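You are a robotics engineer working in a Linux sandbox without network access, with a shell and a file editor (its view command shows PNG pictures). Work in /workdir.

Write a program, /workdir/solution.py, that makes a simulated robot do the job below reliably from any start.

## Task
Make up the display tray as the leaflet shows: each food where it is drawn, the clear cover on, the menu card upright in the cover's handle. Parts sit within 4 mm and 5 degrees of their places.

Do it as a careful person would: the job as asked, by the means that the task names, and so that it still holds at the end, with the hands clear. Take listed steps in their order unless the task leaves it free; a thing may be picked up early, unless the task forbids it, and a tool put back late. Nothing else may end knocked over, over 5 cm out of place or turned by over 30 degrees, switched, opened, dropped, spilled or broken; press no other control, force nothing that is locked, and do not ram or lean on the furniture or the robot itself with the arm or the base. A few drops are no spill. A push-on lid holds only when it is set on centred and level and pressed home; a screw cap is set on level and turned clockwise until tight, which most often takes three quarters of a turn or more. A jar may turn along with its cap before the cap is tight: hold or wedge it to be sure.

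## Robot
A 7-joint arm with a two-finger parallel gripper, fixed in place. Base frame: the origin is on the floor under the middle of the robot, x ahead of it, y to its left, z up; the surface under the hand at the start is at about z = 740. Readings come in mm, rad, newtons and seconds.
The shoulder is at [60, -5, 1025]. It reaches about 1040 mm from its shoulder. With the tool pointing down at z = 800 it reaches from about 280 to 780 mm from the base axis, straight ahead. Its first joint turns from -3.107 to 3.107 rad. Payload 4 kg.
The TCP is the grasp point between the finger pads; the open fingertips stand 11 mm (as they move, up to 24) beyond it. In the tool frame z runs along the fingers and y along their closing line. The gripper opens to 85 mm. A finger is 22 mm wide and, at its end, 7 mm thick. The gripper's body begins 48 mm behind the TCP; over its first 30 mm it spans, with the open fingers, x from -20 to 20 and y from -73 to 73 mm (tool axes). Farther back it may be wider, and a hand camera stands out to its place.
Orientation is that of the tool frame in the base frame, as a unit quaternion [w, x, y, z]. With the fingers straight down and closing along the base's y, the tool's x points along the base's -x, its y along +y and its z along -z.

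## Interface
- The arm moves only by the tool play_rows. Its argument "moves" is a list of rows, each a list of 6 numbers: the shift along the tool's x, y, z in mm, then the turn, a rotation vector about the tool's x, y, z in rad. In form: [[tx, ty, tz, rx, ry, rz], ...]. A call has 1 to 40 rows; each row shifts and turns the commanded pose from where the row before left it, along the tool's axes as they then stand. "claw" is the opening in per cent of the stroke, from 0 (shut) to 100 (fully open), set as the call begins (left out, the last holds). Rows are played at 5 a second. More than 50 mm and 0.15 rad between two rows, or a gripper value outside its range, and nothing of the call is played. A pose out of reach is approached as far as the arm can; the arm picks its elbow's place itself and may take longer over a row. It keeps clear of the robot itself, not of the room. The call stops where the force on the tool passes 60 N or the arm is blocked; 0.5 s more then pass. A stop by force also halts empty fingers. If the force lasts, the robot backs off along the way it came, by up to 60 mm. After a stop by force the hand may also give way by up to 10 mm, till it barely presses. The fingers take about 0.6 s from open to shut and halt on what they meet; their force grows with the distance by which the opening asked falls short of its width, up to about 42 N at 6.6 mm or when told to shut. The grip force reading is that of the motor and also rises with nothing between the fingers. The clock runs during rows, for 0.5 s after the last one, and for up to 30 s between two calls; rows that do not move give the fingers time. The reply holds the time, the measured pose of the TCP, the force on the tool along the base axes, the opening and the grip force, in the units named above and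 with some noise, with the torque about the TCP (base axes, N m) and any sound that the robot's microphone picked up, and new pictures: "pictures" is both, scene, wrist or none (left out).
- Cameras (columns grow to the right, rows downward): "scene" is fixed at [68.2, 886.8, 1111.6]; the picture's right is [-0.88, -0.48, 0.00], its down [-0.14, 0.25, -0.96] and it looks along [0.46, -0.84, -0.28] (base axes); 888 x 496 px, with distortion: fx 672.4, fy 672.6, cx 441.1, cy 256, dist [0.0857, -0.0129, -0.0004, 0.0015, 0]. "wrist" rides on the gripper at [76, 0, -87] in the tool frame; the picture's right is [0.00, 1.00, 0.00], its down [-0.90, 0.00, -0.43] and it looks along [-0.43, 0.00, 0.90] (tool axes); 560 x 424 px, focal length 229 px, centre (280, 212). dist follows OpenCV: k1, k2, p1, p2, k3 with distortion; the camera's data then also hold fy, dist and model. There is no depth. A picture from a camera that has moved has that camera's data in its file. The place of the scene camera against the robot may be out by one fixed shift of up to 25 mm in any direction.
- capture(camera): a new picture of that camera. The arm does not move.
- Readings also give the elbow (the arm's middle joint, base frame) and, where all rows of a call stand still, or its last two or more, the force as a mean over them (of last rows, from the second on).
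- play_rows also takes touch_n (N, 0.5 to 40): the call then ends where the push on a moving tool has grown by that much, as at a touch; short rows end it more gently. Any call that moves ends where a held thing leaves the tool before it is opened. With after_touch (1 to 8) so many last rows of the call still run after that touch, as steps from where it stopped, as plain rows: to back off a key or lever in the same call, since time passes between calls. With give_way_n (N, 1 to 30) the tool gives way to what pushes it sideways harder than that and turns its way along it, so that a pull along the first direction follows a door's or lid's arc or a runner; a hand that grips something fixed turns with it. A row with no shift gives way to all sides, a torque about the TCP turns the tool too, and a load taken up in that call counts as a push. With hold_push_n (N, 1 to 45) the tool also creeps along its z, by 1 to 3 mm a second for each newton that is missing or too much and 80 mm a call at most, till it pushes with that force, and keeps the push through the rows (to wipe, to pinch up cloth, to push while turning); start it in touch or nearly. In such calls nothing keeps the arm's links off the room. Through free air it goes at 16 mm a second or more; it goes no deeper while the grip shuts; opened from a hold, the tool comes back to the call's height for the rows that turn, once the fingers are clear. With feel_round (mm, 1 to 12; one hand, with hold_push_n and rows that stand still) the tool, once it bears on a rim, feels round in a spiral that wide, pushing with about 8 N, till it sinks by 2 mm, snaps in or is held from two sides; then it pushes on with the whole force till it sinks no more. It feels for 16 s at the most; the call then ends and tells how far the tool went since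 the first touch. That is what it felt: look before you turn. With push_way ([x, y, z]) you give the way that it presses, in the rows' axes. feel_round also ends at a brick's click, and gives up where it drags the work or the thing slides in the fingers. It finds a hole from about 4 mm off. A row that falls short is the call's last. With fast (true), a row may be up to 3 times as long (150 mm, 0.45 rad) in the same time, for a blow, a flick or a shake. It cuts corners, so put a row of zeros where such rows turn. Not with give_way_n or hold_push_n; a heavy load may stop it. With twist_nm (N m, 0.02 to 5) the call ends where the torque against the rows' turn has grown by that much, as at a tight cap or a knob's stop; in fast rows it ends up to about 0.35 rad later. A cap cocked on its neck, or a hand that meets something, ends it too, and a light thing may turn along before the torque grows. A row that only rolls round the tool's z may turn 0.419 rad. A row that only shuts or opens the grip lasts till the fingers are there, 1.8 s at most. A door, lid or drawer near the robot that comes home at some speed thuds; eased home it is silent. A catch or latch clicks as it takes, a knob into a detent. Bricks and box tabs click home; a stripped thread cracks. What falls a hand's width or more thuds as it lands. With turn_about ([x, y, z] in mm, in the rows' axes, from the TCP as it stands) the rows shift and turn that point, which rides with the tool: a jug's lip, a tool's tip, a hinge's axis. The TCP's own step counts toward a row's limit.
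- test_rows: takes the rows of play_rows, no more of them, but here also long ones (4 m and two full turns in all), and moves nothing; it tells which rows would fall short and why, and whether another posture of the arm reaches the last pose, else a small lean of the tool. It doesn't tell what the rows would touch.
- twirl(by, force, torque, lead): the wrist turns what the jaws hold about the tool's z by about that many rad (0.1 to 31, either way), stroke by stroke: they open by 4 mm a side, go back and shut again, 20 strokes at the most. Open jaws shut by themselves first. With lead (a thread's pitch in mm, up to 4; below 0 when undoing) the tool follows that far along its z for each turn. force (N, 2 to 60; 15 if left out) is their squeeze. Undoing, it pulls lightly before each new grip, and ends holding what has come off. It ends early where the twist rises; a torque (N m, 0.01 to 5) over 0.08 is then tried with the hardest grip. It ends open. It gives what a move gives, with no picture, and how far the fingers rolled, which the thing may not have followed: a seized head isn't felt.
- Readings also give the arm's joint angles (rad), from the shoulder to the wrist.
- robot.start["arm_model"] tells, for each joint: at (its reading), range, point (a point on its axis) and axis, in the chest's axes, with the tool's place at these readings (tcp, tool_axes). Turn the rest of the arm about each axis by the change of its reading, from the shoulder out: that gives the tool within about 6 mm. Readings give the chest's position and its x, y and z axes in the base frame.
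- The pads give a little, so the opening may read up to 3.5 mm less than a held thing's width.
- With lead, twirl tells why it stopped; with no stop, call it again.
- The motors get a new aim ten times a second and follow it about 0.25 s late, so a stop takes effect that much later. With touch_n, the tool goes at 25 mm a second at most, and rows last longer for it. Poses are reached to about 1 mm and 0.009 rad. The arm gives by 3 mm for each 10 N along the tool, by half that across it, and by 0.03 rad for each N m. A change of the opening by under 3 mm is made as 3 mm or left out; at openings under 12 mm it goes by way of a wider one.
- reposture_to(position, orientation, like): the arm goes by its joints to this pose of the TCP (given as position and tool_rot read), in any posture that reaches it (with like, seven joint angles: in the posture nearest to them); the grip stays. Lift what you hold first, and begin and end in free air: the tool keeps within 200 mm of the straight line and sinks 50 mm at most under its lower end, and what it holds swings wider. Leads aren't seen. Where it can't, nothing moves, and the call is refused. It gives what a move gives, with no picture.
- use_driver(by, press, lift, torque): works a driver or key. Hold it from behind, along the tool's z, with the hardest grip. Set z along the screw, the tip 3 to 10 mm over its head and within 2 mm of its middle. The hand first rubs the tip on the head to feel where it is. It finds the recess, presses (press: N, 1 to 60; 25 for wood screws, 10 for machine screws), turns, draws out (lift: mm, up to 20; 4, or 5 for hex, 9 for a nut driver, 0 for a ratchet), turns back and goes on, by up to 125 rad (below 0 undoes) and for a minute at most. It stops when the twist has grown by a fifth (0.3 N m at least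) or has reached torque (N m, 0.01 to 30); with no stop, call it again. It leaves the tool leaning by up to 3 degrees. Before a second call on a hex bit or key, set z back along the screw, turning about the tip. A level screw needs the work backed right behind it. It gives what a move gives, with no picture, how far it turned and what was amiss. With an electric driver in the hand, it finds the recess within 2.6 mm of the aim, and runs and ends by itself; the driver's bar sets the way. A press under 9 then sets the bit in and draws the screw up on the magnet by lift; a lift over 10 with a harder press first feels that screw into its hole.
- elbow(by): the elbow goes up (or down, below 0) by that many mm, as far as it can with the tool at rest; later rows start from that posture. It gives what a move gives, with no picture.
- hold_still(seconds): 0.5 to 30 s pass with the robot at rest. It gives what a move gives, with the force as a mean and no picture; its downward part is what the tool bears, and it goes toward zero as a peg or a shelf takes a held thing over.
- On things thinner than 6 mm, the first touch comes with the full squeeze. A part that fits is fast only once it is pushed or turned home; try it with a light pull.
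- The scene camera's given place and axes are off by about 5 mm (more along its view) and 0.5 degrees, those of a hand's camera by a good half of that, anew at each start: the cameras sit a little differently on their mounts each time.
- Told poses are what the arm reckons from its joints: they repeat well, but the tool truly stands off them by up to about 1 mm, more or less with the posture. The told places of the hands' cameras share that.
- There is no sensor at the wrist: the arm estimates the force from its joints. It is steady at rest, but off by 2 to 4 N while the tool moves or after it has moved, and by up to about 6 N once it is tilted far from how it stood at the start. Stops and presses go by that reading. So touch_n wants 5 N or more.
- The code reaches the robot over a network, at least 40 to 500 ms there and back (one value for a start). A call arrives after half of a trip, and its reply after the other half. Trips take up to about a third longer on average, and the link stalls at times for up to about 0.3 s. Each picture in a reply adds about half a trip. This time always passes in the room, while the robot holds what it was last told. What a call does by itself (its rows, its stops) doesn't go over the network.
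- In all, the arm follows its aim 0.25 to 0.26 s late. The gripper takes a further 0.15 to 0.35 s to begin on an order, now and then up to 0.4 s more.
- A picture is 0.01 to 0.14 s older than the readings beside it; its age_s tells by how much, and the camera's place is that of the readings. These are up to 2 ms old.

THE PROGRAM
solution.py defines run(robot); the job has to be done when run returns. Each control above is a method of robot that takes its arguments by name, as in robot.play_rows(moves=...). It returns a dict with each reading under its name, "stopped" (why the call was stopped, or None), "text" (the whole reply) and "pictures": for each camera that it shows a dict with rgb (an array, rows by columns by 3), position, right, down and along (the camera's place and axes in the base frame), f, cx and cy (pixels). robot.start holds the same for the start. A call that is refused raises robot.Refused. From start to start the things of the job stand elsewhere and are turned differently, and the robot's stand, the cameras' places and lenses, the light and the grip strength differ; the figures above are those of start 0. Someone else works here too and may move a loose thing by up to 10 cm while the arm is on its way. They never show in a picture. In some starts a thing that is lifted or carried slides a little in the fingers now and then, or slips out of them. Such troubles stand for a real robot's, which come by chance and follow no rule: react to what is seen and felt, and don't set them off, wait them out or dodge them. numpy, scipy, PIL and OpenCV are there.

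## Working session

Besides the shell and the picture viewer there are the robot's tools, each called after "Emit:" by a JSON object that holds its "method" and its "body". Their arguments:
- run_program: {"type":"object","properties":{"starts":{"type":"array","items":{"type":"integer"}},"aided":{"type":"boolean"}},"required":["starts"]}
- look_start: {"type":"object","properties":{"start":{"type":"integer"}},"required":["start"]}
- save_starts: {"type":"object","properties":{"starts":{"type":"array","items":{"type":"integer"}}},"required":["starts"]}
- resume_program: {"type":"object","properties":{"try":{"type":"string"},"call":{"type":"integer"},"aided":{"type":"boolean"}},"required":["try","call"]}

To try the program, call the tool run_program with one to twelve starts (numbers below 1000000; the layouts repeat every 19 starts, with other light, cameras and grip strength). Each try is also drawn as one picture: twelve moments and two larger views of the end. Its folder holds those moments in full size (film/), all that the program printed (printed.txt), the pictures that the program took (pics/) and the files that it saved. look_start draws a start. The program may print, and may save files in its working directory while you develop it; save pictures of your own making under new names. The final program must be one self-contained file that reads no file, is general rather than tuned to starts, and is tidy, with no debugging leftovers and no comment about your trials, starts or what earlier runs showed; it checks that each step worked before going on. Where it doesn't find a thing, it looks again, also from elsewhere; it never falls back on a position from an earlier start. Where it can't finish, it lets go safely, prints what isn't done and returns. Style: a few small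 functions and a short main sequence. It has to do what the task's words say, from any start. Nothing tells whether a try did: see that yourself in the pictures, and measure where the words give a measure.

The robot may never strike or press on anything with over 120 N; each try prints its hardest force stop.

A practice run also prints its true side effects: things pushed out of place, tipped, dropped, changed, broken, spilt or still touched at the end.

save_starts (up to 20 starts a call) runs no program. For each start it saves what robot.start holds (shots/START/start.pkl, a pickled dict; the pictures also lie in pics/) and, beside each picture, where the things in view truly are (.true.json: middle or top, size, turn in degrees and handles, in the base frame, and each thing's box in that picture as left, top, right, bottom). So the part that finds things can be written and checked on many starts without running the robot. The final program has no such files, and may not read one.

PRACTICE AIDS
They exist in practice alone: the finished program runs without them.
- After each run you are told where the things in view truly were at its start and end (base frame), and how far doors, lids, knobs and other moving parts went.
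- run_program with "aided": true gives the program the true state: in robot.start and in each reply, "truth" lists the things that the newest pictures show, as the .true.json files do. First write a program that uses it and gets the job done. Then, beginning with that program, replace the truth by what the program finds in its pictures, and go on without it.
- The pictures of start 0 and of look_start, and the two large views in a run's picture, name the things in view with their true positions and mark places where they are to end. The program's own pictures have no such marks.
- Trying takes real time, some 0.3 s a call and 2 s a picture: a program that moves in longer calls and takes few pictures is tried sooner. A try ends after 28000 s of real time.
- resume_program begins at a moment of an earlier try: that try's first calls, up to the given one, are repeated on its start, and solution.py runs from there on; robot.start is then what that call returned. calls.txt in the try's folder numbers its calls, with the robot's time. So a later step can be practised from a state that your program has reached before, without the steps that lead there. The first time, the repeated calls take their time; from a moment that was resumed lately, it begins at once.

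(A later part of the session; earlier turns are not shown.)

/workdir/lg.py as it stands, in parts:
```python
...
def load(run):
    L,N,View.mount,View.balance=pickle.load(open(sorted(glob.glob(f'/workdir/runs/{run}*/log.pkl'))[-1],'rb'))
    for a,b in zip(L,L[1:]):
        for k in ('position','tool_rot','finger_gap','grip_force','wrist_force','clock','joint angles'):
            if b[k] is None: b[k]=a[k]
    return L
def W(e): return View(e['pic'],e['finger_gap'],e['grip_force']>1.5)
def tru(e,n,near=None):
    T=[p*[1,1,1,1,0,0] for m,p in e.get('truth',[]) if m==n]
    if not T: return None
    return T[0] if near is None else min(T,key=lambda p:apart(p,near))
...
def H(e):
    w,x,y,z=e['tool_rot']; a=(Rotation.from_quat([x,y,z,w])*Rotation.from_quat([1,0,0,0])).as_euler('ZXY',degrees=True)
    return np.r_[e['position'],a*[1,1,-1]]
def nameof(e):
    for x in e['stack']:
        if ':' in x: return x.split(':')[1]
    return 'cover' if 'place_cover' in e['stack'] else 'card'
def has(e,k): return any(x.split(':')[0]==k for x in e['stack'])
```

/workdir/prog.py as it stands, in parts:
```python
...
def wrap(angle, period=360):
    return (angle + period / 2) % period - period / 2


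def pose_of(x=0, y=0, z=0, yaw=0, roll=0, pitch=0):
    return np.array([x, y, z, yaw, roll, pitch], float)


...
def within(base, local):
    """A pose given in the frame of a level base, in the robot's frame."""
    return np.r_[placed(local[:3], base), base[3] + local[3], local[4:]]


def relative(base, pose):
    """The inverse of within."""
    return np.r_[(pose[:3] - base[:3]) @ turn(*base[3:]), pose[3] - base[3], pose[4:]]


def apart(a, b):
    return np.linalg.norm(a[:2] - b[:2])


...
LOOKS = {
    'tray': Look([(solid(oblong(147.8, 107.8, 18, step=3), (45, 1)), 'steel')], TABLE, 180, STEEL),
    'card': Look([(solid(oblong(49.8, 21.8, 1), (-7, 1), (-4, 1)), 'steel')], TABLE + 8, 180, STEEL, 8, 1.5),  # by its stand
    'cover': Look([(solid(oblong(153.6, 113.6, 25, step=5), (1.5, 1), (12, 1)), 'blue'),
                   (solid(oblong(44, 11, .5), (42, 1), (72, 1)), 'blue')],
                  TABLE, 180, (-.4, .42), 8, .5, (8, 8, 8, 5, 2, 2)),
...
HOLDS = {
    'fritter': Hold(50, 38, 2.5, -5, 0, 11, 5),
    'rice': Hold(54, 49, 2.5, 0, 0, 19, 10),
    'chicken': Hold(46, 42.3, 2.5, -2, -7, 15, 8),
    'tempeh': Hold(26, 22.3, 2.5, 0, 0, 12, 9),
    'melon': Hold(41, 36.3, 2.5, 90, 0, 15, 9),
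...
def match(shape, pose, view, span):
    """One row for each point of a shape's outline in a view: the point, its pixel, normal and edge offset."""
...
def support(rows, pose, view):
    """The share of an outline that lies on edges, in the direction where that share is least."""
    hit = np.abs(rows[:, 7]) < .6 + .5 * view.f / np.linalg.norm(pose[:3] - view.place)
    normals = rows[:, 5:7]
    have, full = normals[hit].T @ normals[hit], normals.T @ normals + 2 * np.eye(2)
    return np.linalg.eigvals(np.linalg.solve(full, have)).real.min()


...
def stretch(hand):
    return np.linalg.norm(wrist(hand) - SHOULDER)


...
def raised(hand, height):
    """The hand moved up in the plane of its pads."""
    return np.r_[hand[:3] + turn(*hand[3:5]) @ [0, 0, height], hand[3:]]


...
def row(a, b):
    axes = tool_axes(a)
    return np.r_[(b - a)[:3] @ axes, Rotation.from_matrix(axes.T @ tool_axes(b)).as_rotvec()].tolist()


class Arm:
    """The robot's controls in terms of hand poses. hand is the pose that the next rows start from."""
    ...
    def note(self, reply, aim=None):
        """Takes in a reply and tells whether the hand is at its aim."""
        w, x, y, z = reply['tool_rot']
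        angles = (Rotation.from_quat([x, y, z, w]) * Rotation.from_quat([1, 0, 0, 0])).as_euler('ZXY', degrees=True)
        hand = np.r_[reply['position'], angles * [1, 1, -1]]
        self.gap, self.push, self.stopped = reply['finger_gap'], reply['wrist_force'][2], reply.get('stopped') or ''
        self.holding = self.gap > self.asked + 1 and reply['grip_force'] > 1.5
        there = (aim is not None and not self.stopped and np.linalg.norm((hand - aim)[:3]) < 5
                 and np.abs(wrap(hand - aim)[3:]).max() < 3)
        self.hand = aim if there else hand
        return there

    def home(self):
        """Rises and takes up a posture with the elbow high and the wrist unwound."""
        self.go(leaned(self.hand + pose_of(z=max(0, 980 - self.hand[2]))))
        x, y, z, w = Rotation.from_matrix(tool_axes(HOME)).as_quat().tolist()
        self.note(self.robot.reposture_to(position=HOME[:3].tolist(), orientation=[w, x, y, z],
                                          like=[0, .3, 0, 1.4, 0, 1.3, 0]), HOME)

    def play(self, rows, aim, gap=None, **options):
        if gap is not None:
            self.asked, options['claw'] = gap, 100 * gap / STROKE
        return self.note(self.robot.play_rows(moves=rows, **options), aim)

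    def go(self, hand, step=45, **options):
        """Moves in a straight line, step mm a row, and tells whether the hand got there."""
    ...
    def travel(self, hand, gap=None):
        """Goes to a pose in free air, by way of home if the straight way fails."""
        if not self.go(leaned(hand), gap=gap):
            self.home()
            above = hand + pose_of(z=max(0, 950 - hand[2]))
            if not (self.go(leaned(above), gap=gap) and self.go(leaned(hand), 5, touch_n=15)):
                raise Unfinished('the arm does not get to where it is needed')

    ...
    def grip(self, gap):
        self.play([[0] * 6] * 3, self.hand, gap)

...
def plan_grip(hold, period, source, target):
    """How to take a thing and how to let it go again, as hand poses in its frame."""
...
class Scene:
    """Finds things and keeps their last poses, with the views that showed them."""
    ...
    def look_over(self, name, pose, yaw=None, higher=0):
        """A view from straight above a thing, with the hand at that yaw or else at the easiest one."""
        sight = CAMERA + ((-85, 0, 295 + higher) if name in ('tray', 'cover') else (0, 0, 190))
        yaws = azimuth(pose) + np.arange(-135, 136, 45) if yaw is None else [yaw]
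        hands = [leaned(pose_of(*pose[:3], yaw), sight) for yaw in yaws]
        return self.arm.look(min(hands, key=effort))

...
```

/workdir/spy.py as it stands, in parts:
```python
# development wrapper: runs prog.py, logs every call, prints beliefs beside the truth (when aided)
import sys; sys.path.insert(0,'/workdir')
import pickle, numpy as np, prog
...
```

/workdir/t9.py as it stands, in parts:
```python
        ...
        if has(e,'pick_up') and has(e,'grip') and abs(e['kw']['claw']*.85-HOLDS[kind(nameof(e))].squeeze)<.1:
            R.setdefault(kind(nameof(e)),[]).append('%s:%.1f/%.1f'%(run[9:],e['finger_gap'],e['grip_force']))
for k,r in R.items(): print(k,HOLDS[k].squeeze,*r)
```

Emit:
{"method": "run_program", "body": {"starts": [22,15,20], "aided": true}}

```text
start 22: the program ran to its end; ended at 380 s after 213 calls; force stops 0; side effects: show fritter broken; picture: runs/029_start22/film.png
truly, at the start (base frame, mm): display tray middle [595.0, -70.0, 763.0], turned -95.0 degrees; rice block middle [571.0, 429.0, 763.0], turned 1.0 degrees; vegetable fritter middle [576.0, 347.0, 755.0], turned -69.0 degrees; fried chicken piece middle [574.0, 266.0, 759.0], turned 8.0 degrees; tempeh finger middle [467.0, 446.0, 753.0], turned -1.0 degrees; tempeh finger middle [470.0, 393.0, 753.0], turned 4.0 degrees; corn round middle [469.0, 328.0, 761.0], turned -89.0 degrees; watermelon block middle [473.0, 257.0, 757.0], turned -93.0 degrees; clear tray cover middle [640.0, -391.0, 776.0], turned 98.0 degrees; menu card middle [783.0, 185.0, 778.0], turned -88.0 degrees
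truly, at the end (base frame, mm): display tray middle [595.0, -70.0, 763.0], turned -95.0 degrees; rice block middle [571.0, 429.0, 763.0], turned 1.0 degrees; vegetable fritter middle [570.0, 349.0, 755.0], turned -74.0 degrees; fried chicken piece middle [574.0, 266.0, 759.0], turned 8.0 degrees; tempeh finger middle [467.0, 447.0, 753.0], turned -1.0 degrees; tempeh finger middle [470.0, 393.0, 753.0], turned 4.0 degrees; corn round middle [469.0, 329.0, 761.0], turned -89.0 degrees; watermelon block middle [473.0, 257.0, 757.0], turned -93.0 degrees; clear tray cover middle [640.0, -391.0, 776.0], turned 98.0 degrees; menu card middle [783.0, 185.0, 778.0], turned -88.0 degrees; portion pan middle [521.0, 350.0, 746.0], turned -89.0 degrees; card stand middle [784.0, 185.0, 751.0], turned 2.0 degrees
{'name': 'vegetable fritter', 'centre': [576.0, 347.0, 755.0], 'size': [55.0, 50.0, 22.0], 'yaw': -69.0, 'tilt': 0, 'foot_top_z': [744.0, 766.0]}
(53.5, 44) 43/4>43/3.1 42/4>42/3.7 43/3>43/2.6 45/2>45/1.4 43/3>43/3.1 45/3>45/1.4 43/4>43/3.0 45/3>44/1.6 [55.0, 50.0, 22.0] []
(53.5, 46, 42) 46/2>46/0>43/4.7 46/1>43/0>43/1.4 46/0>42/2>42/2.2 46/0>43/0>43/0.9 46/0>42/1>42/1.4 46/0>43/0>42/1.0 46/0>42/2>42/1.9 46/0>42/2>42/1.3 [55.0, 50.0, 22.0] []
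(53.5, 41) 42/2>41/1.7 40/2>40/2.9 42/2>42/1.5 40/3>40/1.8 42/1>42/1.9 40/2>40/2.0 42/1>42/1.0 40/2>40/1.8 [55.0, 50.0, 22.0] []
(53.5, 46, 39.5) 46/0>38/4>38/4.0 46/0>41/1>40/1.7 46/0>40/1>40/1.2 46/0>39/2>38/1.8 46/0>40/2>40/1.2 46/0>39/2>39/1.8 46/0>40/1>40/1.5 46/0>38/2>38/2.3 [55.0, 50.0, 22.0] []
(53.5, 38) 37/4>37/3.9 39/2>38/1.7 37/4>37/3.2 39/3>39/2.1 39/2>39/1.7 37/3>37/2.6 39/2>39/1.6 39/1>39/1.3 [55.0, 50.0, 22.0] []

start 15: the program ran to its end; ended at 407 s after 211 calls; force stops 0; side effects: show fritter broken; picture: runs/029_start15/film.png
truly, at the start (base frame, mm): display tray middle [588.0, -62.0, 763.0], turned 84.0 degrees; rice block middle [660.0, 340.0, 763.0], turned 16.0 degrees; vegetable fritter middle [685.0, 263.0, 755.0], turned -54.0 degrees; fried chicken piece middle [702.0, 183.0, 759.0], turned 23.0 degrees; tempeh finger middle [554.0, 331.0, 753.0], turned 14.0 degrees; tempeh finger middle [571.0, 280.0, 753.0], turned 19.0 degrees; corn round middle [586.0, 218.0, 761.0], turned -74.0 degrees; watermelon block middle [607.0, 149.0, 757.0], turned -78.0 degrees; clear tray cover middle [636.0, -407.0, 776.0], turned -98.0 degrees; menu card middle [865.0, 121.0, 778.0], turned -106.0 degrees
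truly, at the end (base frame, mm): display tray middle [588.0, -62.0, 763.0], turned 84.0 degrees; rice block middle [660.0, 340.0, 763.0], turned 16.0 degrees; vegetable fritter middle [683.0, 261.0, 755.0], turned -61.0 degrees; fried chicken piece middle [703.0, 183.0, 759.0], turned 23.0 degrees; tempeh finger middle [554.0, 331.0, 753.0], turned 14.0 degrees; tempeh finger middle [571.0, 280.0, 753.0], turned 19.0 degrees; corn round middle [586.0, 218.0, 761.0], turned -74.0 degrees; watermelon block middle [607.0, 149.0, 757.0], turned -78.0 degrees; clear tray cover middle [636.0, -407.0, 776.0], turned -98.0 degrees; menu card middle [865.0, 121.0, 778.0], turned -106.0 degrees; portion pan middle [630.0, 251.0, 746.0], turned -74.0 degrees; card stand middle [866.0, 121.0, 751.0], turned -16.0 degrees
{'name': 'vegetable fritter', 'centre': [685.0, 263.0, 755.0], 'size': [55.0, 50.0, 22.0], 'yaw': -54.0, 'tilt': 0, 'foot_top_z': [744.0, 766.0]}
(53.5, 44) 45/2>45/1.8 45/2>45/2.3 54/0>45/1.4 45/2>44/1.6 45/1>45/1.3 44/3>44/2.0 45/2>45/1.8 44/2>44/2.2 [55.0, 50.0, 22.0] []
(53.5, 46, 42) 47/1>43/1>43/1.3 46/1>42/2>42/1.4 46/0>43/0>43/0.4 46/0>43/1>43/0.7 46/0>43/2>43/1.3 46/0>42/2>42/1.2 46/0>52/2>42/1.0 46/0>43/1>43/0.7 [55.0, 50.0, 22.0] []
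(53.5, 41) 42/2>42/1.6 43/3>41/1.3 41/2>41/1.6 42/2>42/1.1 42/2>42/0.8 41/2>41/2.0 42/1>42/1.2 41/2>41/1.0 [55.0, 50.0, 22.0] []
(53.5, 46, 39.5) 46/0>41/2>41/2.0 46/0>40/2>40/1.9 46/0>40/2>40/2.5 46/0>40/3>40/2.2 46/0>42/0>40/0.0!5: 46/0>40/1>39/1.4 46/0>39/2>39/1.4 46/0>40/2>40/1.5 [55.0, 50.0, 22.0] []
(53.5, 38) 34/14>39/0.8!1: 39/2>38/1.4 40/4>38/1.3 39/2>39/1.2 38/2>38/1.5 39/1>39/1.3 38/2>38/1.5 39/1>39/0.9 [55.0, 50.0, 22.0] []

start 20: the program ran to its end; ended at 344 s after 211 calls; force stops 0; side effects: show fritter broken; picture: runs/029_start20/film.png
truly, at the start (base frame, mm): display tray middle [555.0, -120.0, 763.0], turned -92.0 degrees; rice block middle [565.0, 280.0, 763.0], turned 22.0 degrees; vegetable fritter middle [599.0, 206.0, 755.0], turned -48.0 degrees; fried chicken piece middle [626.0, 129.0, 759.0], turned 29.0 degrees; tempeh finger middle [461.0, 259.0, 753.0], turned 20.0 degrees; tempeh finger middle [484.0, 210.0, 753.0], turned 25.0 degrees; corn round middle [506.0, 150.0, 761.0], turned -68.0 degrees; watermelon block middle [536.0, 84.0, 757.0], turned -72.0 degrees; clear tray cover middle [624.0, -451.0, 776.0], turned -114.0 degrees; menu card middle [764.0, 63.0, 778.0], turned -58.0 degrees; portion pan middle [547.0, 188.0, 746.0], turned -68.0 degrees
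truly, at the end (base frame, mm): display tray middle [555.0, -120.0, 763.0], turned -92.0 degrees; rice block middle [565.0, 280.0, 763.0], turned 22.0 degrees; vegetable fritter middle [606.0, 201.0, 755.0], turned -50.0 degrees; fried chicken piece middle [626.0, 129.0, 759.0], turned 29.0 degrees; tempeh finger middle [461.0, 259.0, 753.0], turned 20.0 degrees; tempeh finger middle [484.0, 210.0, 753.0], turned 25.0 degrees; corn round middle [506.0, 150.0, 761.0], turned -68.0 degrees; watermelon block middle [536.0, 84.0, 757.0], turned -72.0 degrees; clear tray cover middle [624.0, -451.0, 776.0], turned -114.0 degrees; portion pan middle [547.0, 188.0, 746.0], turned -68.0 degrees; card stand middle [765.0, 64.0, 751.0], turned 32.0 degrees
{'name': 'vegetable fritter', 'centre': [599.0, 206.0, 755.0], 'size': [55.0, 50.0, 22.0], 'yaw': -48.0, 'tilt': 0, 'foot_top_z': [744.0, 766.0]}
(53.5, 44) 45/2>45/1.9 45/1>45/0.6 44/1>44/1.0 44/1>44/0.9 44/1>44/1.1 43/2>43/2.1 44/1>44/1.3 44/1>44/1.4 [55.0, 50.0, 22.0] []
(53.5, 46, 42) 46/1>42/3>41/2.8 46/0>42/3>42/2.4 46/1>42/3>42/2.9 47/1>42/3>42/2.1 47/0>42/3>42/2.6 46/1>42/4>41/2.9 46/0>42/2>42/2.5 46/1>42/3>42/2.7 [55.0, 50.0, 22.0] []
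(53.5, 41) 42/3>42/3.1 42/2>42/0.1!5: 42/2>42/1.4 40/3>40/2.2 41/2>41/1.3 42/2>42/1.3 40/2>40/2.6 40/3>40/2.4 [55.0, 50.0, 22.0] []
(53.5, 46, 39.5) 46/0>39/3>39/2.2 46/0>39/3>39/3.7 46/0>40/3>40/2.1 46/0>39/4>39/3.1 46/0>40/2>40/2.2 46/0>40/2>40/0.9 46/0>40/2>40/1.6 46/0>38/2>38/1.6 [55.0, 50.0, 22.0] []
(53.5, 38) 39/2>39/2.5 39/2>39/1.6 38/2>38/1.6 39/2>39/2.1 38/2>38/2.2 39/2>39/1.8 38/2>38/2.2 39/3>39/2.0 [55.0, 50.0, 22.0] []
```

```bash
cd /workdir && cat > ex1.py <<'E'
import sys; sys.path.insert(0,'/workdir')
from prog import *
N={'fritter':'fritter','rice':'rice'}
def run(robot):
    arm=Arm(robot); arm.home(); sc=Scene(arm); n='fritter'; hold=HOLDS[n]
    def get(cam='wrist'):
        r=robot.capture(camera=cam); t=[t for t in r['truth'] if n in t['name']][0]
        return pose_of(*t['centre'][:2],t['foot_top_z'][0],t['yaw'])
    def width(p):
        v=sc.look_over(n,p); p=get(); m=match(LOOKS[n].shape,p,v,10); k=np.linalg.norm(p[:3]+[0,0,11]-v.place)/v.f
        a=np.degrees(np.arctan2(m[:,1],m[:,0]))
        return p,[k*sum(np.nanmedian(m[np.abs(wrap(a-c-o))<25,7]) for o in (0,180)) for c in (85,-5)]
    p,w0=width(get('scene')); print(np.round(w0,1))
    for proto in ((53.5,50,47,44),)*2+((53.5,44),)*3+((53.5,50,47,44,41),)*2+((53.5,41),)*2+((53.5,38),)*2:
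        h=within(p,plan_grip(hold,360,p,p)[0]); arm.travel(raised(h,60),62); arm.go(h,15); s=''
        for g in proto:
            arm.grip(g); r=arm.last
            if g<52: s+='%.1f/%.1f '%(r['finger_gap'],r['grip_force'])
        arm.go(raised(h,25),8); r=arm.last; s+='> %.1f/%.1f'%(r['finger_gap'],r['grip_force']); arm.go(raised(h,.5),8)
        arm.grip(56); arm.travel(raised(h,60)); p,w=width(p); print(proto[-1],s,np.round(np.subtract(w,w0),1))
n0=Arm.note
def note(s,r,aim=None): s.last=r; return n0(s,r,aim)
Arm.note=note
E
```

```text
(no output)
```

Emit:
{"method": "run_program", "body": {"starts": [22,15], "aided": true}}

```text
start 22: the program ran to its end; ended at 212 s after 137 calls; force stops 0; side effects: show fritter broken; picture: runs/030_start22/film.png
truly, at the start (base frame, mm): display tray middle [595.0, -70.0, 763.0], turned -95.0 degrees; rice block middle [571.0, 429.0, 763.0], turned 1.0 degrees; vegetable fritter middle [576.0, 347.0, 755.0], turned -69.0 degrees; fried chicken piece middle [574.0, 266.0, 759.0], turned 8.0 degrees; tempeh finger middle [467.0, 446.0, 753.0], turned -1.0 degrees; tempeh finger middle [470.0, 393.0, 753.0], turned 4.0 degrees; corn round middle [469.0, 328.0, 761.0], turned -89.0 degrees; watermelon block middle [473.0, 257.0, 757.0], turned -93.0 degrees; clear tray cover middle [640.0, -391.0, 776.0], turned 98.0 degrees; menu card middle [783.0, 185.0, 778.0], turned -88.0 degrees
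truly, at the end (base frame, mm): display tray middle [595.0, -70.0, 763.0], turned -95.0 degrees; rice block middle [571.0, 429.0, 763.0], turned 1.0 degrees; vegetable fritter middle [571.0, 346.0, 755.0], turned -72.0 degrees; fried chicken piece middle [574.0, 266.0, 759.0], turned 8.0 degrees; tempeh finger middle [467.0, 446.0, 753.0], turned -1.0 degrees; tempeh finger middle [470.0, 393.0, 753.0], turned 4.0 degrees; corn round middle [469.0, 328.0, 761.0], turned -89.0 degrees; watermelon block middle [473.0, 257.0, 757.0], turned -93.0 degrees; clear tray cover middle [640.0, -391.0, 776.0], turned 98.0 degrees; menu card middle [783.0, 185.0, 778.0], turned -88.0 degrees; portion pan middle [521.0, 350.0, 746.0], turned -89.0 degrees; card stand middle [784.0, 185.0, 751.0], turned 2.0 degrees
[2.5 1.1]
44 50.3/0.2 46.4/1.5 44.4/2.8 > 44.0/2.1 [0.  0.2]
44 50.0/0.0 47.3/0.9 43.5/3.2 > 43.5/2.7 [0.3 0.7]
44 42.3/4.0 > 42.3/3.3 [0.2 0. ]
44 44.9/1.8 > 44.9/1.7 [0.2 0.3]
44 42.3/3.4 > 42.3/3.9 [-0.2  0.3]
41 50.0/0.1 46.4/1.1 45.2/1.2 41.7/1.0 > 41.7/1.3 [-5.1 -0.1]
41 50.3/0.1 47.3/0.1 44.4/0.1 40.5/2.2 > 40.5/1.5 [-5.1 -0.2]
41 40.5/1.8 > 40.5/1.8 [-5.3  0. ]
41 41.7/1.6 > 41.7/1.3 [-5.2  0.3]
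38 39.3/1.6 > 39.3/1.2 [-7.1 -0.4]
38 38.8/2.0 > 38.8/1.8 [-6.9 -0.7]

start 15: the program ran to its end; ended at 253 s after 138 calls; force stops 0; side effects: show fritter broken; picture: runs/030_start15/film.png
truly, at the start (base frame, mm): display tray middle [588.0, -62.0, 763.0], turned 84.0 degrees; rice block middle [660.0, 340.0, 763.0], turned 16.0 degrees; vegetable fritter middle [685.0, 263.0, 755.0], turned -54.0 degrees; fried chicken piece middle [702.0, 183.0, 759.0], turned 23.0 degrees; tempeh finger middle [554.0, 331.0, 753.0], turned 14.0 degrees; tempeh finger middle [571.0, 280.0, 753.0], turned 19.0 degrees; corn round middle [586.0, 218.0, 761.0], turned -74.0 degrees; watermelon block middle [607.0, 149.0, 757.0], turned -78.0 degrees; clear tray cover middle [636.0, -407.0, 776.0], turned -98.0 degrees; menu card middle [865.0, 121.0, 778.0], turned -106.0 degrees
truly, at the end (base frame, mm): display tray middle [588.0, -62.0, 763.0], turned 84.0 degrees; rice block middle [660.0, 340.0, 763.0], turned 16.0 degrees; vegetable fritter middle [679.0, 258.0, 755.0], turned -56.0 degrees; fried chicken piece middle [702.0, 183.0, 759.0], turned 23.0 degrees; tempeh finger middle [554.0, 331.0, 753.0], turned 14.0 degrees; tempeh finger middle [571.0, 280.0, 753.0], turned 19.0 degrees; corn round middle [586.0, 218.0, 761.0], turned -74.0 degrees; watermelon block middle [607.0, 149.0, 757.0], turned -78.0 degrees; clear tray cover middle [636.0, -407.0, 776.0], turned -98.0 degrees; menu card middle [865.0, 121.0, 778.0], turned -106.0 degrees; portion pan middle [630.0, 251.0, 746.0], turned -74.0 degrees; card stand middle [866.0, 121.0, 751.0], turned -16.0 degrees
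[-2.1 -1.3]
44 50.1/0.0 47.6/0.8 44.5/2.2 > 44.5/1.7 [-0.2 -0.3]
44 50.1/0.0 47.6/1.0 44.5/1.7 > 44.5/1.6 [-0.4 -0.5]
44 45.2/1.7 > 44.9/2.1 [-0.6 -0.6]
44 44.9/1.8 > 44.9/1.7 [-0.1  0.2]
44 50.8/0.1 > 44.9/0.4 [-2.2 -0.1]
41 50.4/0.1 47.6/0.3 45.2/0.6 41.2/2.9 > 41.2/3.2 [-2.8 -0.1]
41 50.1/0.1 47.2/0.7 43.6/1.3 42.0/2.3 > 42.0/2.3 [-2.   0.2]
41 42.0/1.9 > 41.6/1.5 [-5.  -0.2]
41 41.6/1.5 > 41.2/1.5 [-5.3 -0. ]
38 39.6/2.6 > 39.6/2.1 [-5.  -0.2]
38 39.6/2.6 > 39.6/2.9 [-5.2 -0.2]
```

```bash
cd /workdir && cat > ex1.py <<'E'
import sys; sys.path.insert(0,'/workdir')
from prog import *
def run(robot):
    arm=Arm(robot); arm.home(); sc=Scene(arm)
    def get(n,cam='wrist',near=None):
        r=robot.capture(camera=cam); T=[pose_of(*t['centre'][:2],t['foot_top_z'][0],t['yaw']) for t in r['truth'] if n in t['name']]
        return T[0] if near is None else min(T,key=lambda p:apart(p,near))
    def width(n,p):
        v=sc.look_over(n,p); p=get(n,near=p); m=match(LOOKS[n].shape[:1],p,v,10); k=np.linalg.norm(p[:3]+[0,0,11]-v.place)/v.f
        a=np.degrees(np.arctan2(m[:,1],m[:,0]))
        return p,k*sum(np.nanmedian(m[np.abs(wrap(a-90-HOLDS[n].yaw-o))<25,7]) for o in (0,180))
    HOLDS['fritter']=HOLDS['fritter']._replace(squeeze=44)
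    for n,N in (('fritter',14),('rice',7),('chicken',6),('tempeh',7),('melon',6),('corn',6)):
        hold=HOLDS[n]; p,w0=width(n,get(n,'scene')); out=[]; W=[]
        for i in range(N):
            h=within(p,plan_grip(hold,360,p,p)[0]); arm.travel(raised(h,60),hold.width+12); arm.go(h,15)
            arm.grip(hold.width+3.5); arm.grip(hold.squeeze); r=arm.last; s='%.0f/%.0f'%(r['finger_gap'],r['grip_force'])
            way=[h,*[raised(h,z) for z in (8,16,25,50,75)],*[raised(h,75)+pose_of(x=x) for x in (-22,-45,-22,0)],raised(h,30),raised(h,15),raised(h,7),raised(h,.5)]
            arm.play(list(map(row,way,way[1:])),way[-1]); r=arm.last
            if n=='fritter' or r['stopped']: s+='>%.0f/%.1f'%(r['finger_gap'],r['grip_force'])+('!'+r['stopped'][15:17] if r['stopped'] else '')
            if r['stopped']: arm.go(raised(h,1),8)
            arm.grip(hold.width+6); arm.travel(raised(h,60)); out.append(s)
            if r['stopped'] or i%3==2 or i==N-1: p,w=width(n,p); W.append(round(float(w-w0),1))
        print(n,*out,W)
n0=Arm.note
def note(s,r,aim=None): s.last=r; return n0(s,r,aim)
Arm.note=note
E
```

```text
(no output)
```

Emit:
{"method": "run_program", "body": {"starts": [22,15,20], "aided": true}}

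```text
start 22: the program ran to its end; ended at 670 s after 403 calls; force stops 0; side effects: none; picture: runs/031_start22/film.png
truly, at the start (base frame, mm): display tray middle [595.0, -70.0, 763.0], turned -95.0 degrees; rice block middle [571.0, 429.0, 763.0], turned 1.0 degrees; vegetable fritter middle [576.0, 347.0, 755.0], turned -69.0 degrees; fried chicken piece middle [574.0, 266.0, 759.0], turned 8.0 degrees; tempeh finger middle [467.0, 446.0, 753.0], turned -1.0 degrees; tempeh finger middle [470.0, 393.0, 753.0], turned 4.0 degrees; corn round middle [469.0, 328.0, 761.0], turned -89.0 degrees; watermelon block middle [473.0, 257.0, 757.0], turned -93.0 degrees; clear tray cover middle [640.0, -391.0, 776.0], turned 98.0 degrees; menu card middle [783.0, 185.0, 778.0], turned -88.0 degrees
truly, at the end (base frame, mm): display tray middle [595.0, -70.0, 763.0], turned -95.0 degrees; rice block middle [573.0, 426.0, 763.0], turned 2.0 degrees; vegetable fritter middle [574.0, 348.0, 755.0], turned -69.0 degrees; fried chicken piece middle [575.0, 266.0, 759.0], turned 11.0 degrees; tempeh finger middle [465.0, 442.0, 753.0], turned -1.0 degrees; tempeh finger middle [470.0, 393.0, 753.0], turned 4.0 degrees; corn round middle [470.0, 328.0, 761.0], turned -89.0 degrees; watermelon block middle [475.0, 255.0, 757.0], turned -93.0 degrees; clear tray cover middle [640.0, -391.0, 776.0], turned 98.0 degrees; menu card middle [783.0, 185.0, 778.0], turned -88.0 degrees; portion pan middle [521.0, 350.0, 746.0], turned -89.0 degrees; card stand middle [784.0, 185.0, 751.0], turned 2.0 degrees
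fritter 43/4>43/3.6 42/4>42/3.7 43/3>43/2.8 43/3>43/2.9 45/2>45/2.1 43/4>43/3.6 44/2>44/2.0 43/4>43/3.8 45/2>45/2.0 44/3>43/3.0 45/3>45/1.9 43/3>42/3.2 44/2>44/3.0 43/4>43/3.6 [0.2, 0.0, 0.2, 0.2, 0.6]
rice 51/10 51/9 51/10 51/8 51/9 51/8 51/9 [-0.4, -0.2, -0.2]
chicken 45/10 45/10 45/10 45/11 45/10 45/10 [0.8, 0.5]
tempeh 23/4>21/0.0!3: 25/11 25/11 25/11 25/11 25/9 25/10 [-0.0, 0.1, -0.0, -0.0]
melon 39/8 38/10 39/8 38/10 39/8 39/8 [-0.1, 0.1]
corn 44/11 44/9 44/8 44/8 44/12 44/9 [0.7, -0.2]

start 15: the program ran to its end; ended at 767 s after 407 calls; force stops 0; side effects: show fritter broken; picture: runs/031_start15/film.png
truly, at the start (base frame, mm): display tray middle [588.0, -62.0, 763.0], turned 84.0 degrees; rice block middle [660.0, 340.0, 763.0], turned 16.0 degrees; vegetable fritter middle [685.0, 263.0, 755.0], turned -54.0 degrees; fried chicken piece middle [702.0, 183.0, 759.0], turned 23.0 degrees; tempeh finger middle [554.0, 331.0, 753.0], turned 14.0 degrees; tempeh finger middle [571.0, 280.0, 753.0], turned 19.0 degrees; corn round middle [586.0, 218.0, 761.0], turned -74.0 degrees; watermelon block middle [607.0, 149.0, 757.0], turned -78.0 degrees; clear tray cover middle [636.0, -407.0, 776.0], turned -98.0 degrees; menu card middle [865.0, 121.0, 778.0], turned -106.0 degrees
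truly, at the end (base frame, mm): display tray middle [588.0, -62.0, 763.0], turned 84.0 degrees; rice block middle [663.0, 340.0, 763.0], turned 14.0 degrees; vegetable fritter middle [667.0, 260.0, 753.0], turned -59.0 degrees; fried chicken piece middle [705.0, 185.0, 759.0], turned 22.0 degrees; tempeh finger middle [557.0, 332.0, 753.0], turned 13.0 degrees; tempeh finger middle [571.0, 280.0, 753.0], turned 19.0 degrees; corn round middle [583.0, 217.0, 761.0], turned -74.0 degrees; watermelon block middle [607.0, 150.0, 757.0], turned -78.0 degrees; clear tray cover middle [636.0, -407.0, 776.0], turned -98.0 degrees; menu card middle [865.0, 121.0, 778.0], turned -106.0 degrees; portion pan middle [630.0, 251.0, 746.0], turned -74.0 degrees; card stand middle [866.0, 121.0, 751.0], turned -16.0 degrees
fritter 45/2>45/1.5 45/2>45/1.2 54/0>44/2.5 44/2>44/1.6 45/1>45/1.7 44/2>44/1.7 45/2>45/1.6 44/2>44/1.4 45/2>45/1.4 44/2>44/1.2 45/1>45/0.1!11 45/1>45/0.8 44/1>44/0.7 47/2>44/0.5 [-0.4, -0.7, -0.8, -2.0, -2.2, -2.5]
rice 52/6 51/8 52/7 52/6 52/7 52/7 52/7 [-0.2, -0.4, -0.6]
chicken 46/9 46/9 46/9 46/9 46/9 46/9 [-0.1, -0.6]
tempeh 25/9 25/7 25/7 25/7 25/7 25/7 25/8 [0.1, -0.0, 0.1]
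melon 39/7 39/7 39/7 39/7 39/7 39/7 [-0.1, 3.2]
corn 44/8 44/8 44/7 44/8 44/8 44/8 [-0.0, 0.4]

start 20: the program ran to its end; ended at 668 s after 420 calls; force stops 0; side effects: none; picture: runs/031_start20/film.png
truly, at the start (base frame, mm): display tray middle [555.0, -120.0, 763.0], turned -92.0 degrees; rice block middle [565.0, 280.0, 763.0], turned 22.0 degrees; vegetable fritter middle [599.0, 206.0, 755.0], turned -48.0 degrees; fried chicken piece middle [626.0, 129.0, 759.0], turned 29.0 degrees; tempeh finger middle [461.0, 259.0, 753.0], turned 20.0 degrees; tempeh finger middle [484.0, 210.0, 753.0], turned 25.0 degrees; corn round middle [506.0, 150.0, 761.0], turned -68.0 degrees; watermelon block middle [536.0, 84.0, 757.0], turned -72.0 degrees; clear tray cover middle [624.0, -451.0, 776.0], turned -114.0 degrees; menu card middle [764.0, 63.0, 778.0], turned -58.0 degrees; portion pan middle [547.0, 188.0, 746.0], turned -68.0 degrees
truly, at the end (base frame, mm): display tray middle [555.0, -120.0, 763.0], turned -92.0 degrees; rice block middle [567.0, 283.0, 763.0], turned 22.0 degrees; vegetable fritter middle [598.0, 206.0, 755.0], turned -48.0 degrees; fried chicken piece middle [627.0, 130.0, 759.0], turned 25.0 degrees; tempeh finger middle [470.0, 233.0, 756.0], turned 20.0 degrees; tempeh finger middle [484.0, 212.0, 752.0], turned 20.0 degrees; corn round middle [508.0, 150.0, 761.0], turned -68.0 degrees; watermelon block middle [535.0, 85.0, 757.0], turned -72.0 degrees; clear tray cover middle [624.0, -451.0, 776.0], turned -114.0 degrees; menu card middle [764.0, 63.0, 778.0], turned -58.0 degrees; portion pan middle [547.0, 189.0, 746.0], turned -68.0 degrees; card stand middle [765.0, 64.0, 751.0],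 turned 32.0 degrees
fritter 45/2>45/1.5 44/2>44/3.0 45/2>44/2.3 45/2>44/2.0 45/2>44/2.3 43/4>43/3.3 44/2>44/2.8 54/1>45/1.9 44/4>44/3.0 45/2>45/1.3 44/3>44/1.9 45/2>45/1.9 45/1>45/0.9 44/1>44/1.4 [0.3, 0.2, -0.1, -0.0, -3.1]
rice 51/7 51/8 51/8 51/9 51/8 51/9 51/8 [-0.0, 0.2, -0.0]
chicken 45/8 45/9 45/10 45/8 45/8 44/8 [-0.2, -0.6]
tempeh 22/1>22/0.1!3: 25/9 25/9>22/0.0!12 23/2 23/6 23/4 24/7 [0.0, 5.3, 1.7, 2.3]
melon 38/8 38/9 38/8 38/9 38/10 38/9 [0.2, -0.0]
corn 44/11 44/9 44/9 44/8 44/9 44/9 [-0.0, -0.0]
```

```bash
cd /workdir && cat > ex1.py <<'E'
import sys; sys.path.insert(0,'/workdir')
from prog import *
def run(robot):
    arm=Arm(robot); arm.home()
    def get(cam='wrist'):
        t=[t for t in robot.capture(camera=cam)['truth'] if t['name']=='display tray'][0]; return pose_of(*t['centre'][:2],740,t['yaw']-90)
    T=get('scene')
    for gap in (36,40,44,48,52,56,60,64):
        tip=np.sqrt(57.5**2-(gap/2-5.5)**2)-33; p=within(T,pose_of(0,-54.5,3+tip,90)); p[3]=wrap(p[3],180)
        arm.travel(raised(p,60),gap); arm.grip(gap); zs=[]
        arm.go(raised(p,38),8); f0=None
        for z in np.arange(36,1,-2):
            a=raised(p,z); arm.play([row(arm.hand,a),[0]*6,[0]*6],a); f0=arm.push if f0 is None else f0
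            if arm.push-f0>3.5: break
        z=arm.last['position'][2]-p[2]; arm.travel(raised(p,70)); T2=get(); print(gap,arm.gap,'tips above floor %.1f'%z,'push %.1f'%(arm.push-f0),(T2-T)[[0,1,3]]); T=T2
n0=Arm.note
def note(s,r,aim=None): s.last=r; return n0(s,r,aim)
Arm.note=note
E
```

```text
(no output)
```

Emit:
{"method": "run_program", "body": {"starts": [22], "aided": true}}

```text
start 22: the program ran to its end; ended at 179 s after 144 calls; force stops 0; side effects: none; picture: runs/032_start22/film.png
truly, at the start (base frame, mm): display tray middle [595.0, -70.0, 763.0], turned -95.0 degrees; rice block middle [571.0, 429.0, 763.0], turned 1.0 degrees; vegetable fritter middle [576.0, 347.0, 755.0], turned -69.0 degrees; fried chicken piece middle [574.0, 266.0, 759.0], turned 8.0 degrees; tempeh finger middle [467.0, 446.0, 753.0], turned -1.0 degrees; tempeh finger middle [470.0, 393.0, 753.0], turned 4.0 degrees; corn round middle [469.0, 328.0, 761.0], turned -89.0 degrees; watermelon block middle [473.0, 257.0, 757.0], turned -93.0 degrees; clear tray cover middle [640.0, -391.0, 776.0], turned 98.0 degrees; menu card middle [783.0, 185.0, 778.0], turned -88.0 degrees
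truly, at the end (base frame, mm): display tray middle [593.0, -70.0, 763.0], turned -95.0 degrees; rice block middle [571.0, 429.0, 763.0], turned 1.0 degrees; vegetable fritter middle [576.0, 347.0, 755.0], turned -69.0 degrees; fried chicken piece middle [574.0, 266.0, 759.0], turned 8.0 degrees; tempeh finger middle [467.0, 446.0, 753.0], turned -1.0 degrees; tempeh finger middle [470.0, 393.0, 753.0], turned 4.0 degrees; corn round middle [469.0, 328.0, 761.0], turned -89.0 degrees; watermelon block middle [473.0, 257.0, 757.0], turned -93.0 degrees; clear tray cover middle [640.0, -391.0, 776.0], turned 98.0 degrees; menu card middle [783.0, 185.0, 778.0], turned -88.0 degrees; card stand middle [784.0, 185.0, 751.0], turned 2.0 degrees; leaflet middle [929.0, -10.0, 873.0], turned -90.0 degrees; portion pan middle [521.0, 350.0, 746.0], turned -89.0 degrees
36 36.4 tips above floor 2.2 push 0.0 [0. 0. 0.]
40 40.5 tips above floor 1.9 push -2.3 [0. 0. 0.]
44 44.4 tips above floor 2.2 push 0.4 [0. 0. 0.]
48 48.5 tips above floor 2.5 push -0.2 [0. 0. 0.]
52 52.4 tips above floor 3.1 push -1.1 [-1.  0.  0.]
56 56.4 tips above floor 31.5 push -1.2 [-1.  0.  0.]
60 60.4 tips above floor 35.1 push -0.1 [0. 0. 0.]
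64 64.4 tips above floor 35.3 push -1.8 [0. 0. 0.]
```

```bash
cd /workdir && cat > t6.py <<'E'
from lg import *
for run,idx in (('027_start20',(81,195)),('027_start36',(171,175,179))):
    L=load(run)
    for i in idx:
        e=L[i-1]; n=nameof(e); k=LOOKS[n]; j=max(j for j in range(i-1) if 'pic' in L[j]); vs=[W(L[j]),W(e)]; g=e['poses'][n]; T=tru(e,n)
        p,sh=fit(k.shape,g,vs,k.slack); print(run,n,'guess',relative(T,g)[:4],'fit',relative(T,p)[:4],[round(support(match(k.shape,p,v,2),p,v),2) for v in vs],[round(fit(k.shape,g,[v],k.slack)[1],2) for v in vs])
for run,idx in (('027_start33',(211,223,229)),('027_start36',(316,))):
    L=load(run)
    for i in idx:
        e=L[i-1]; h=H(e); nx=[x for x in L[i:i+6] if not has(x,'home')][1]
        print(run,i,'from',e['from'],'%.0f'%stretch(e['from']),'at',h,'%.0f'%stretch(h),np.round(e['joint angles'],2),'\n    later',H(nx),'%.0f'%stretch(H(nx)),np.round(nx['joint angles'],2))
E
python t6.py
```

```text
027_start20 chicken guess [0.63 1.18 0.   0.13] fit [0.64 1.07 0.   0.29] [np.float64(0.79), np.float64(0.19)] [np.float64(0.79), np.float64(0.53)]
027_start20 melon guess [ -0.42  -0.34   0.   360.64] fit [ -0.21  -0.35   0.   360.63] [np.float64(0.96), np.float64(0.24)] [np.float64(0.95), np.float64(0.48)]
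027_start36 melon guess [ -1.22   1.55   0.   359.88] fit [ -0.94   1.47   0.   359.97] [np.float64(0.94), np.float64(0.05)] [np.float64(0.95), np.float64(0.66)]
027_start36 melon guess [ -1.28   1.74   0.   360.04] fit [ -0.95   1.71   0.   359.99] [np.float64(0.86), np.float64(0.04)] [np.float64(0.94), np.float64(0.72)]
027_start36 melon guess [ -1.34   1.47   0.   360.1 ] fit [ -1.03   1.39   0.   359.97] [np.float64(0.88), np.float64(0.29)] [np.float64(0.93), np.float64(0.64)]
027_start33 211 from [ 526.49 -570.31  945.95   -6.21   -7.07    7.07] 719 at [ 527.9  -572.8   927.2   -38.41   -2.97    6.13] 734 [-0.88  1.27 -0.28  0.04  0.3   1.72  0.21] 
    later [ 533.8  -590.    870.3  -134.27   10.03    0.12] 719 [-0.87  1.18  0.19  0.43 -0.2   1.37 -1.39]
027_start33 223 from [ 533.29 -590.48  870.22 -134.44   10.      0.  ] 719 at [ 531.6  -585.    884.7  -108.58    6.91    1.58] 735 [-0.91  1.32  0.2   0.04 -0.24  1.67 -0.99] 
    later [ 528.5  -572.2   944.5    -6.07   -7.11    6.93] 722 [-0.89  1.09 -0.03  0.38  0.03  1.49  0.78]
027_start33 229 from [ 528.54 -571.92  945.02   -6.16   -7.07    7.07] 722 at [ 528.7  -574.6   929.4   -31.85   -4.01    6.03] 735 [-0.87  1.26  0.05  0.04 -0.02  1.72  0.33] 
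    later [ 534.1  -589.4   870.1  -134.37    9.89    0.18] 719 [-0.87  1.18  0.2   0.43 -0.21  1.37 -1.4 ]
027_start36 316 from [793.33 236.61 838.92 -31.16   7.78   7.78] 721 at [797.1  231.2  840.   -15.26   4.5    7.62] 735 [ 0.3   1.4  -0.39  0.04  0.4   1.55 -0.59] 
    later [850.   198.1  862.7   92.56 -19.96   6.06] 716 [ 0.13  1.24 -0.58  0.44  0.55  1.16  1.27]
```

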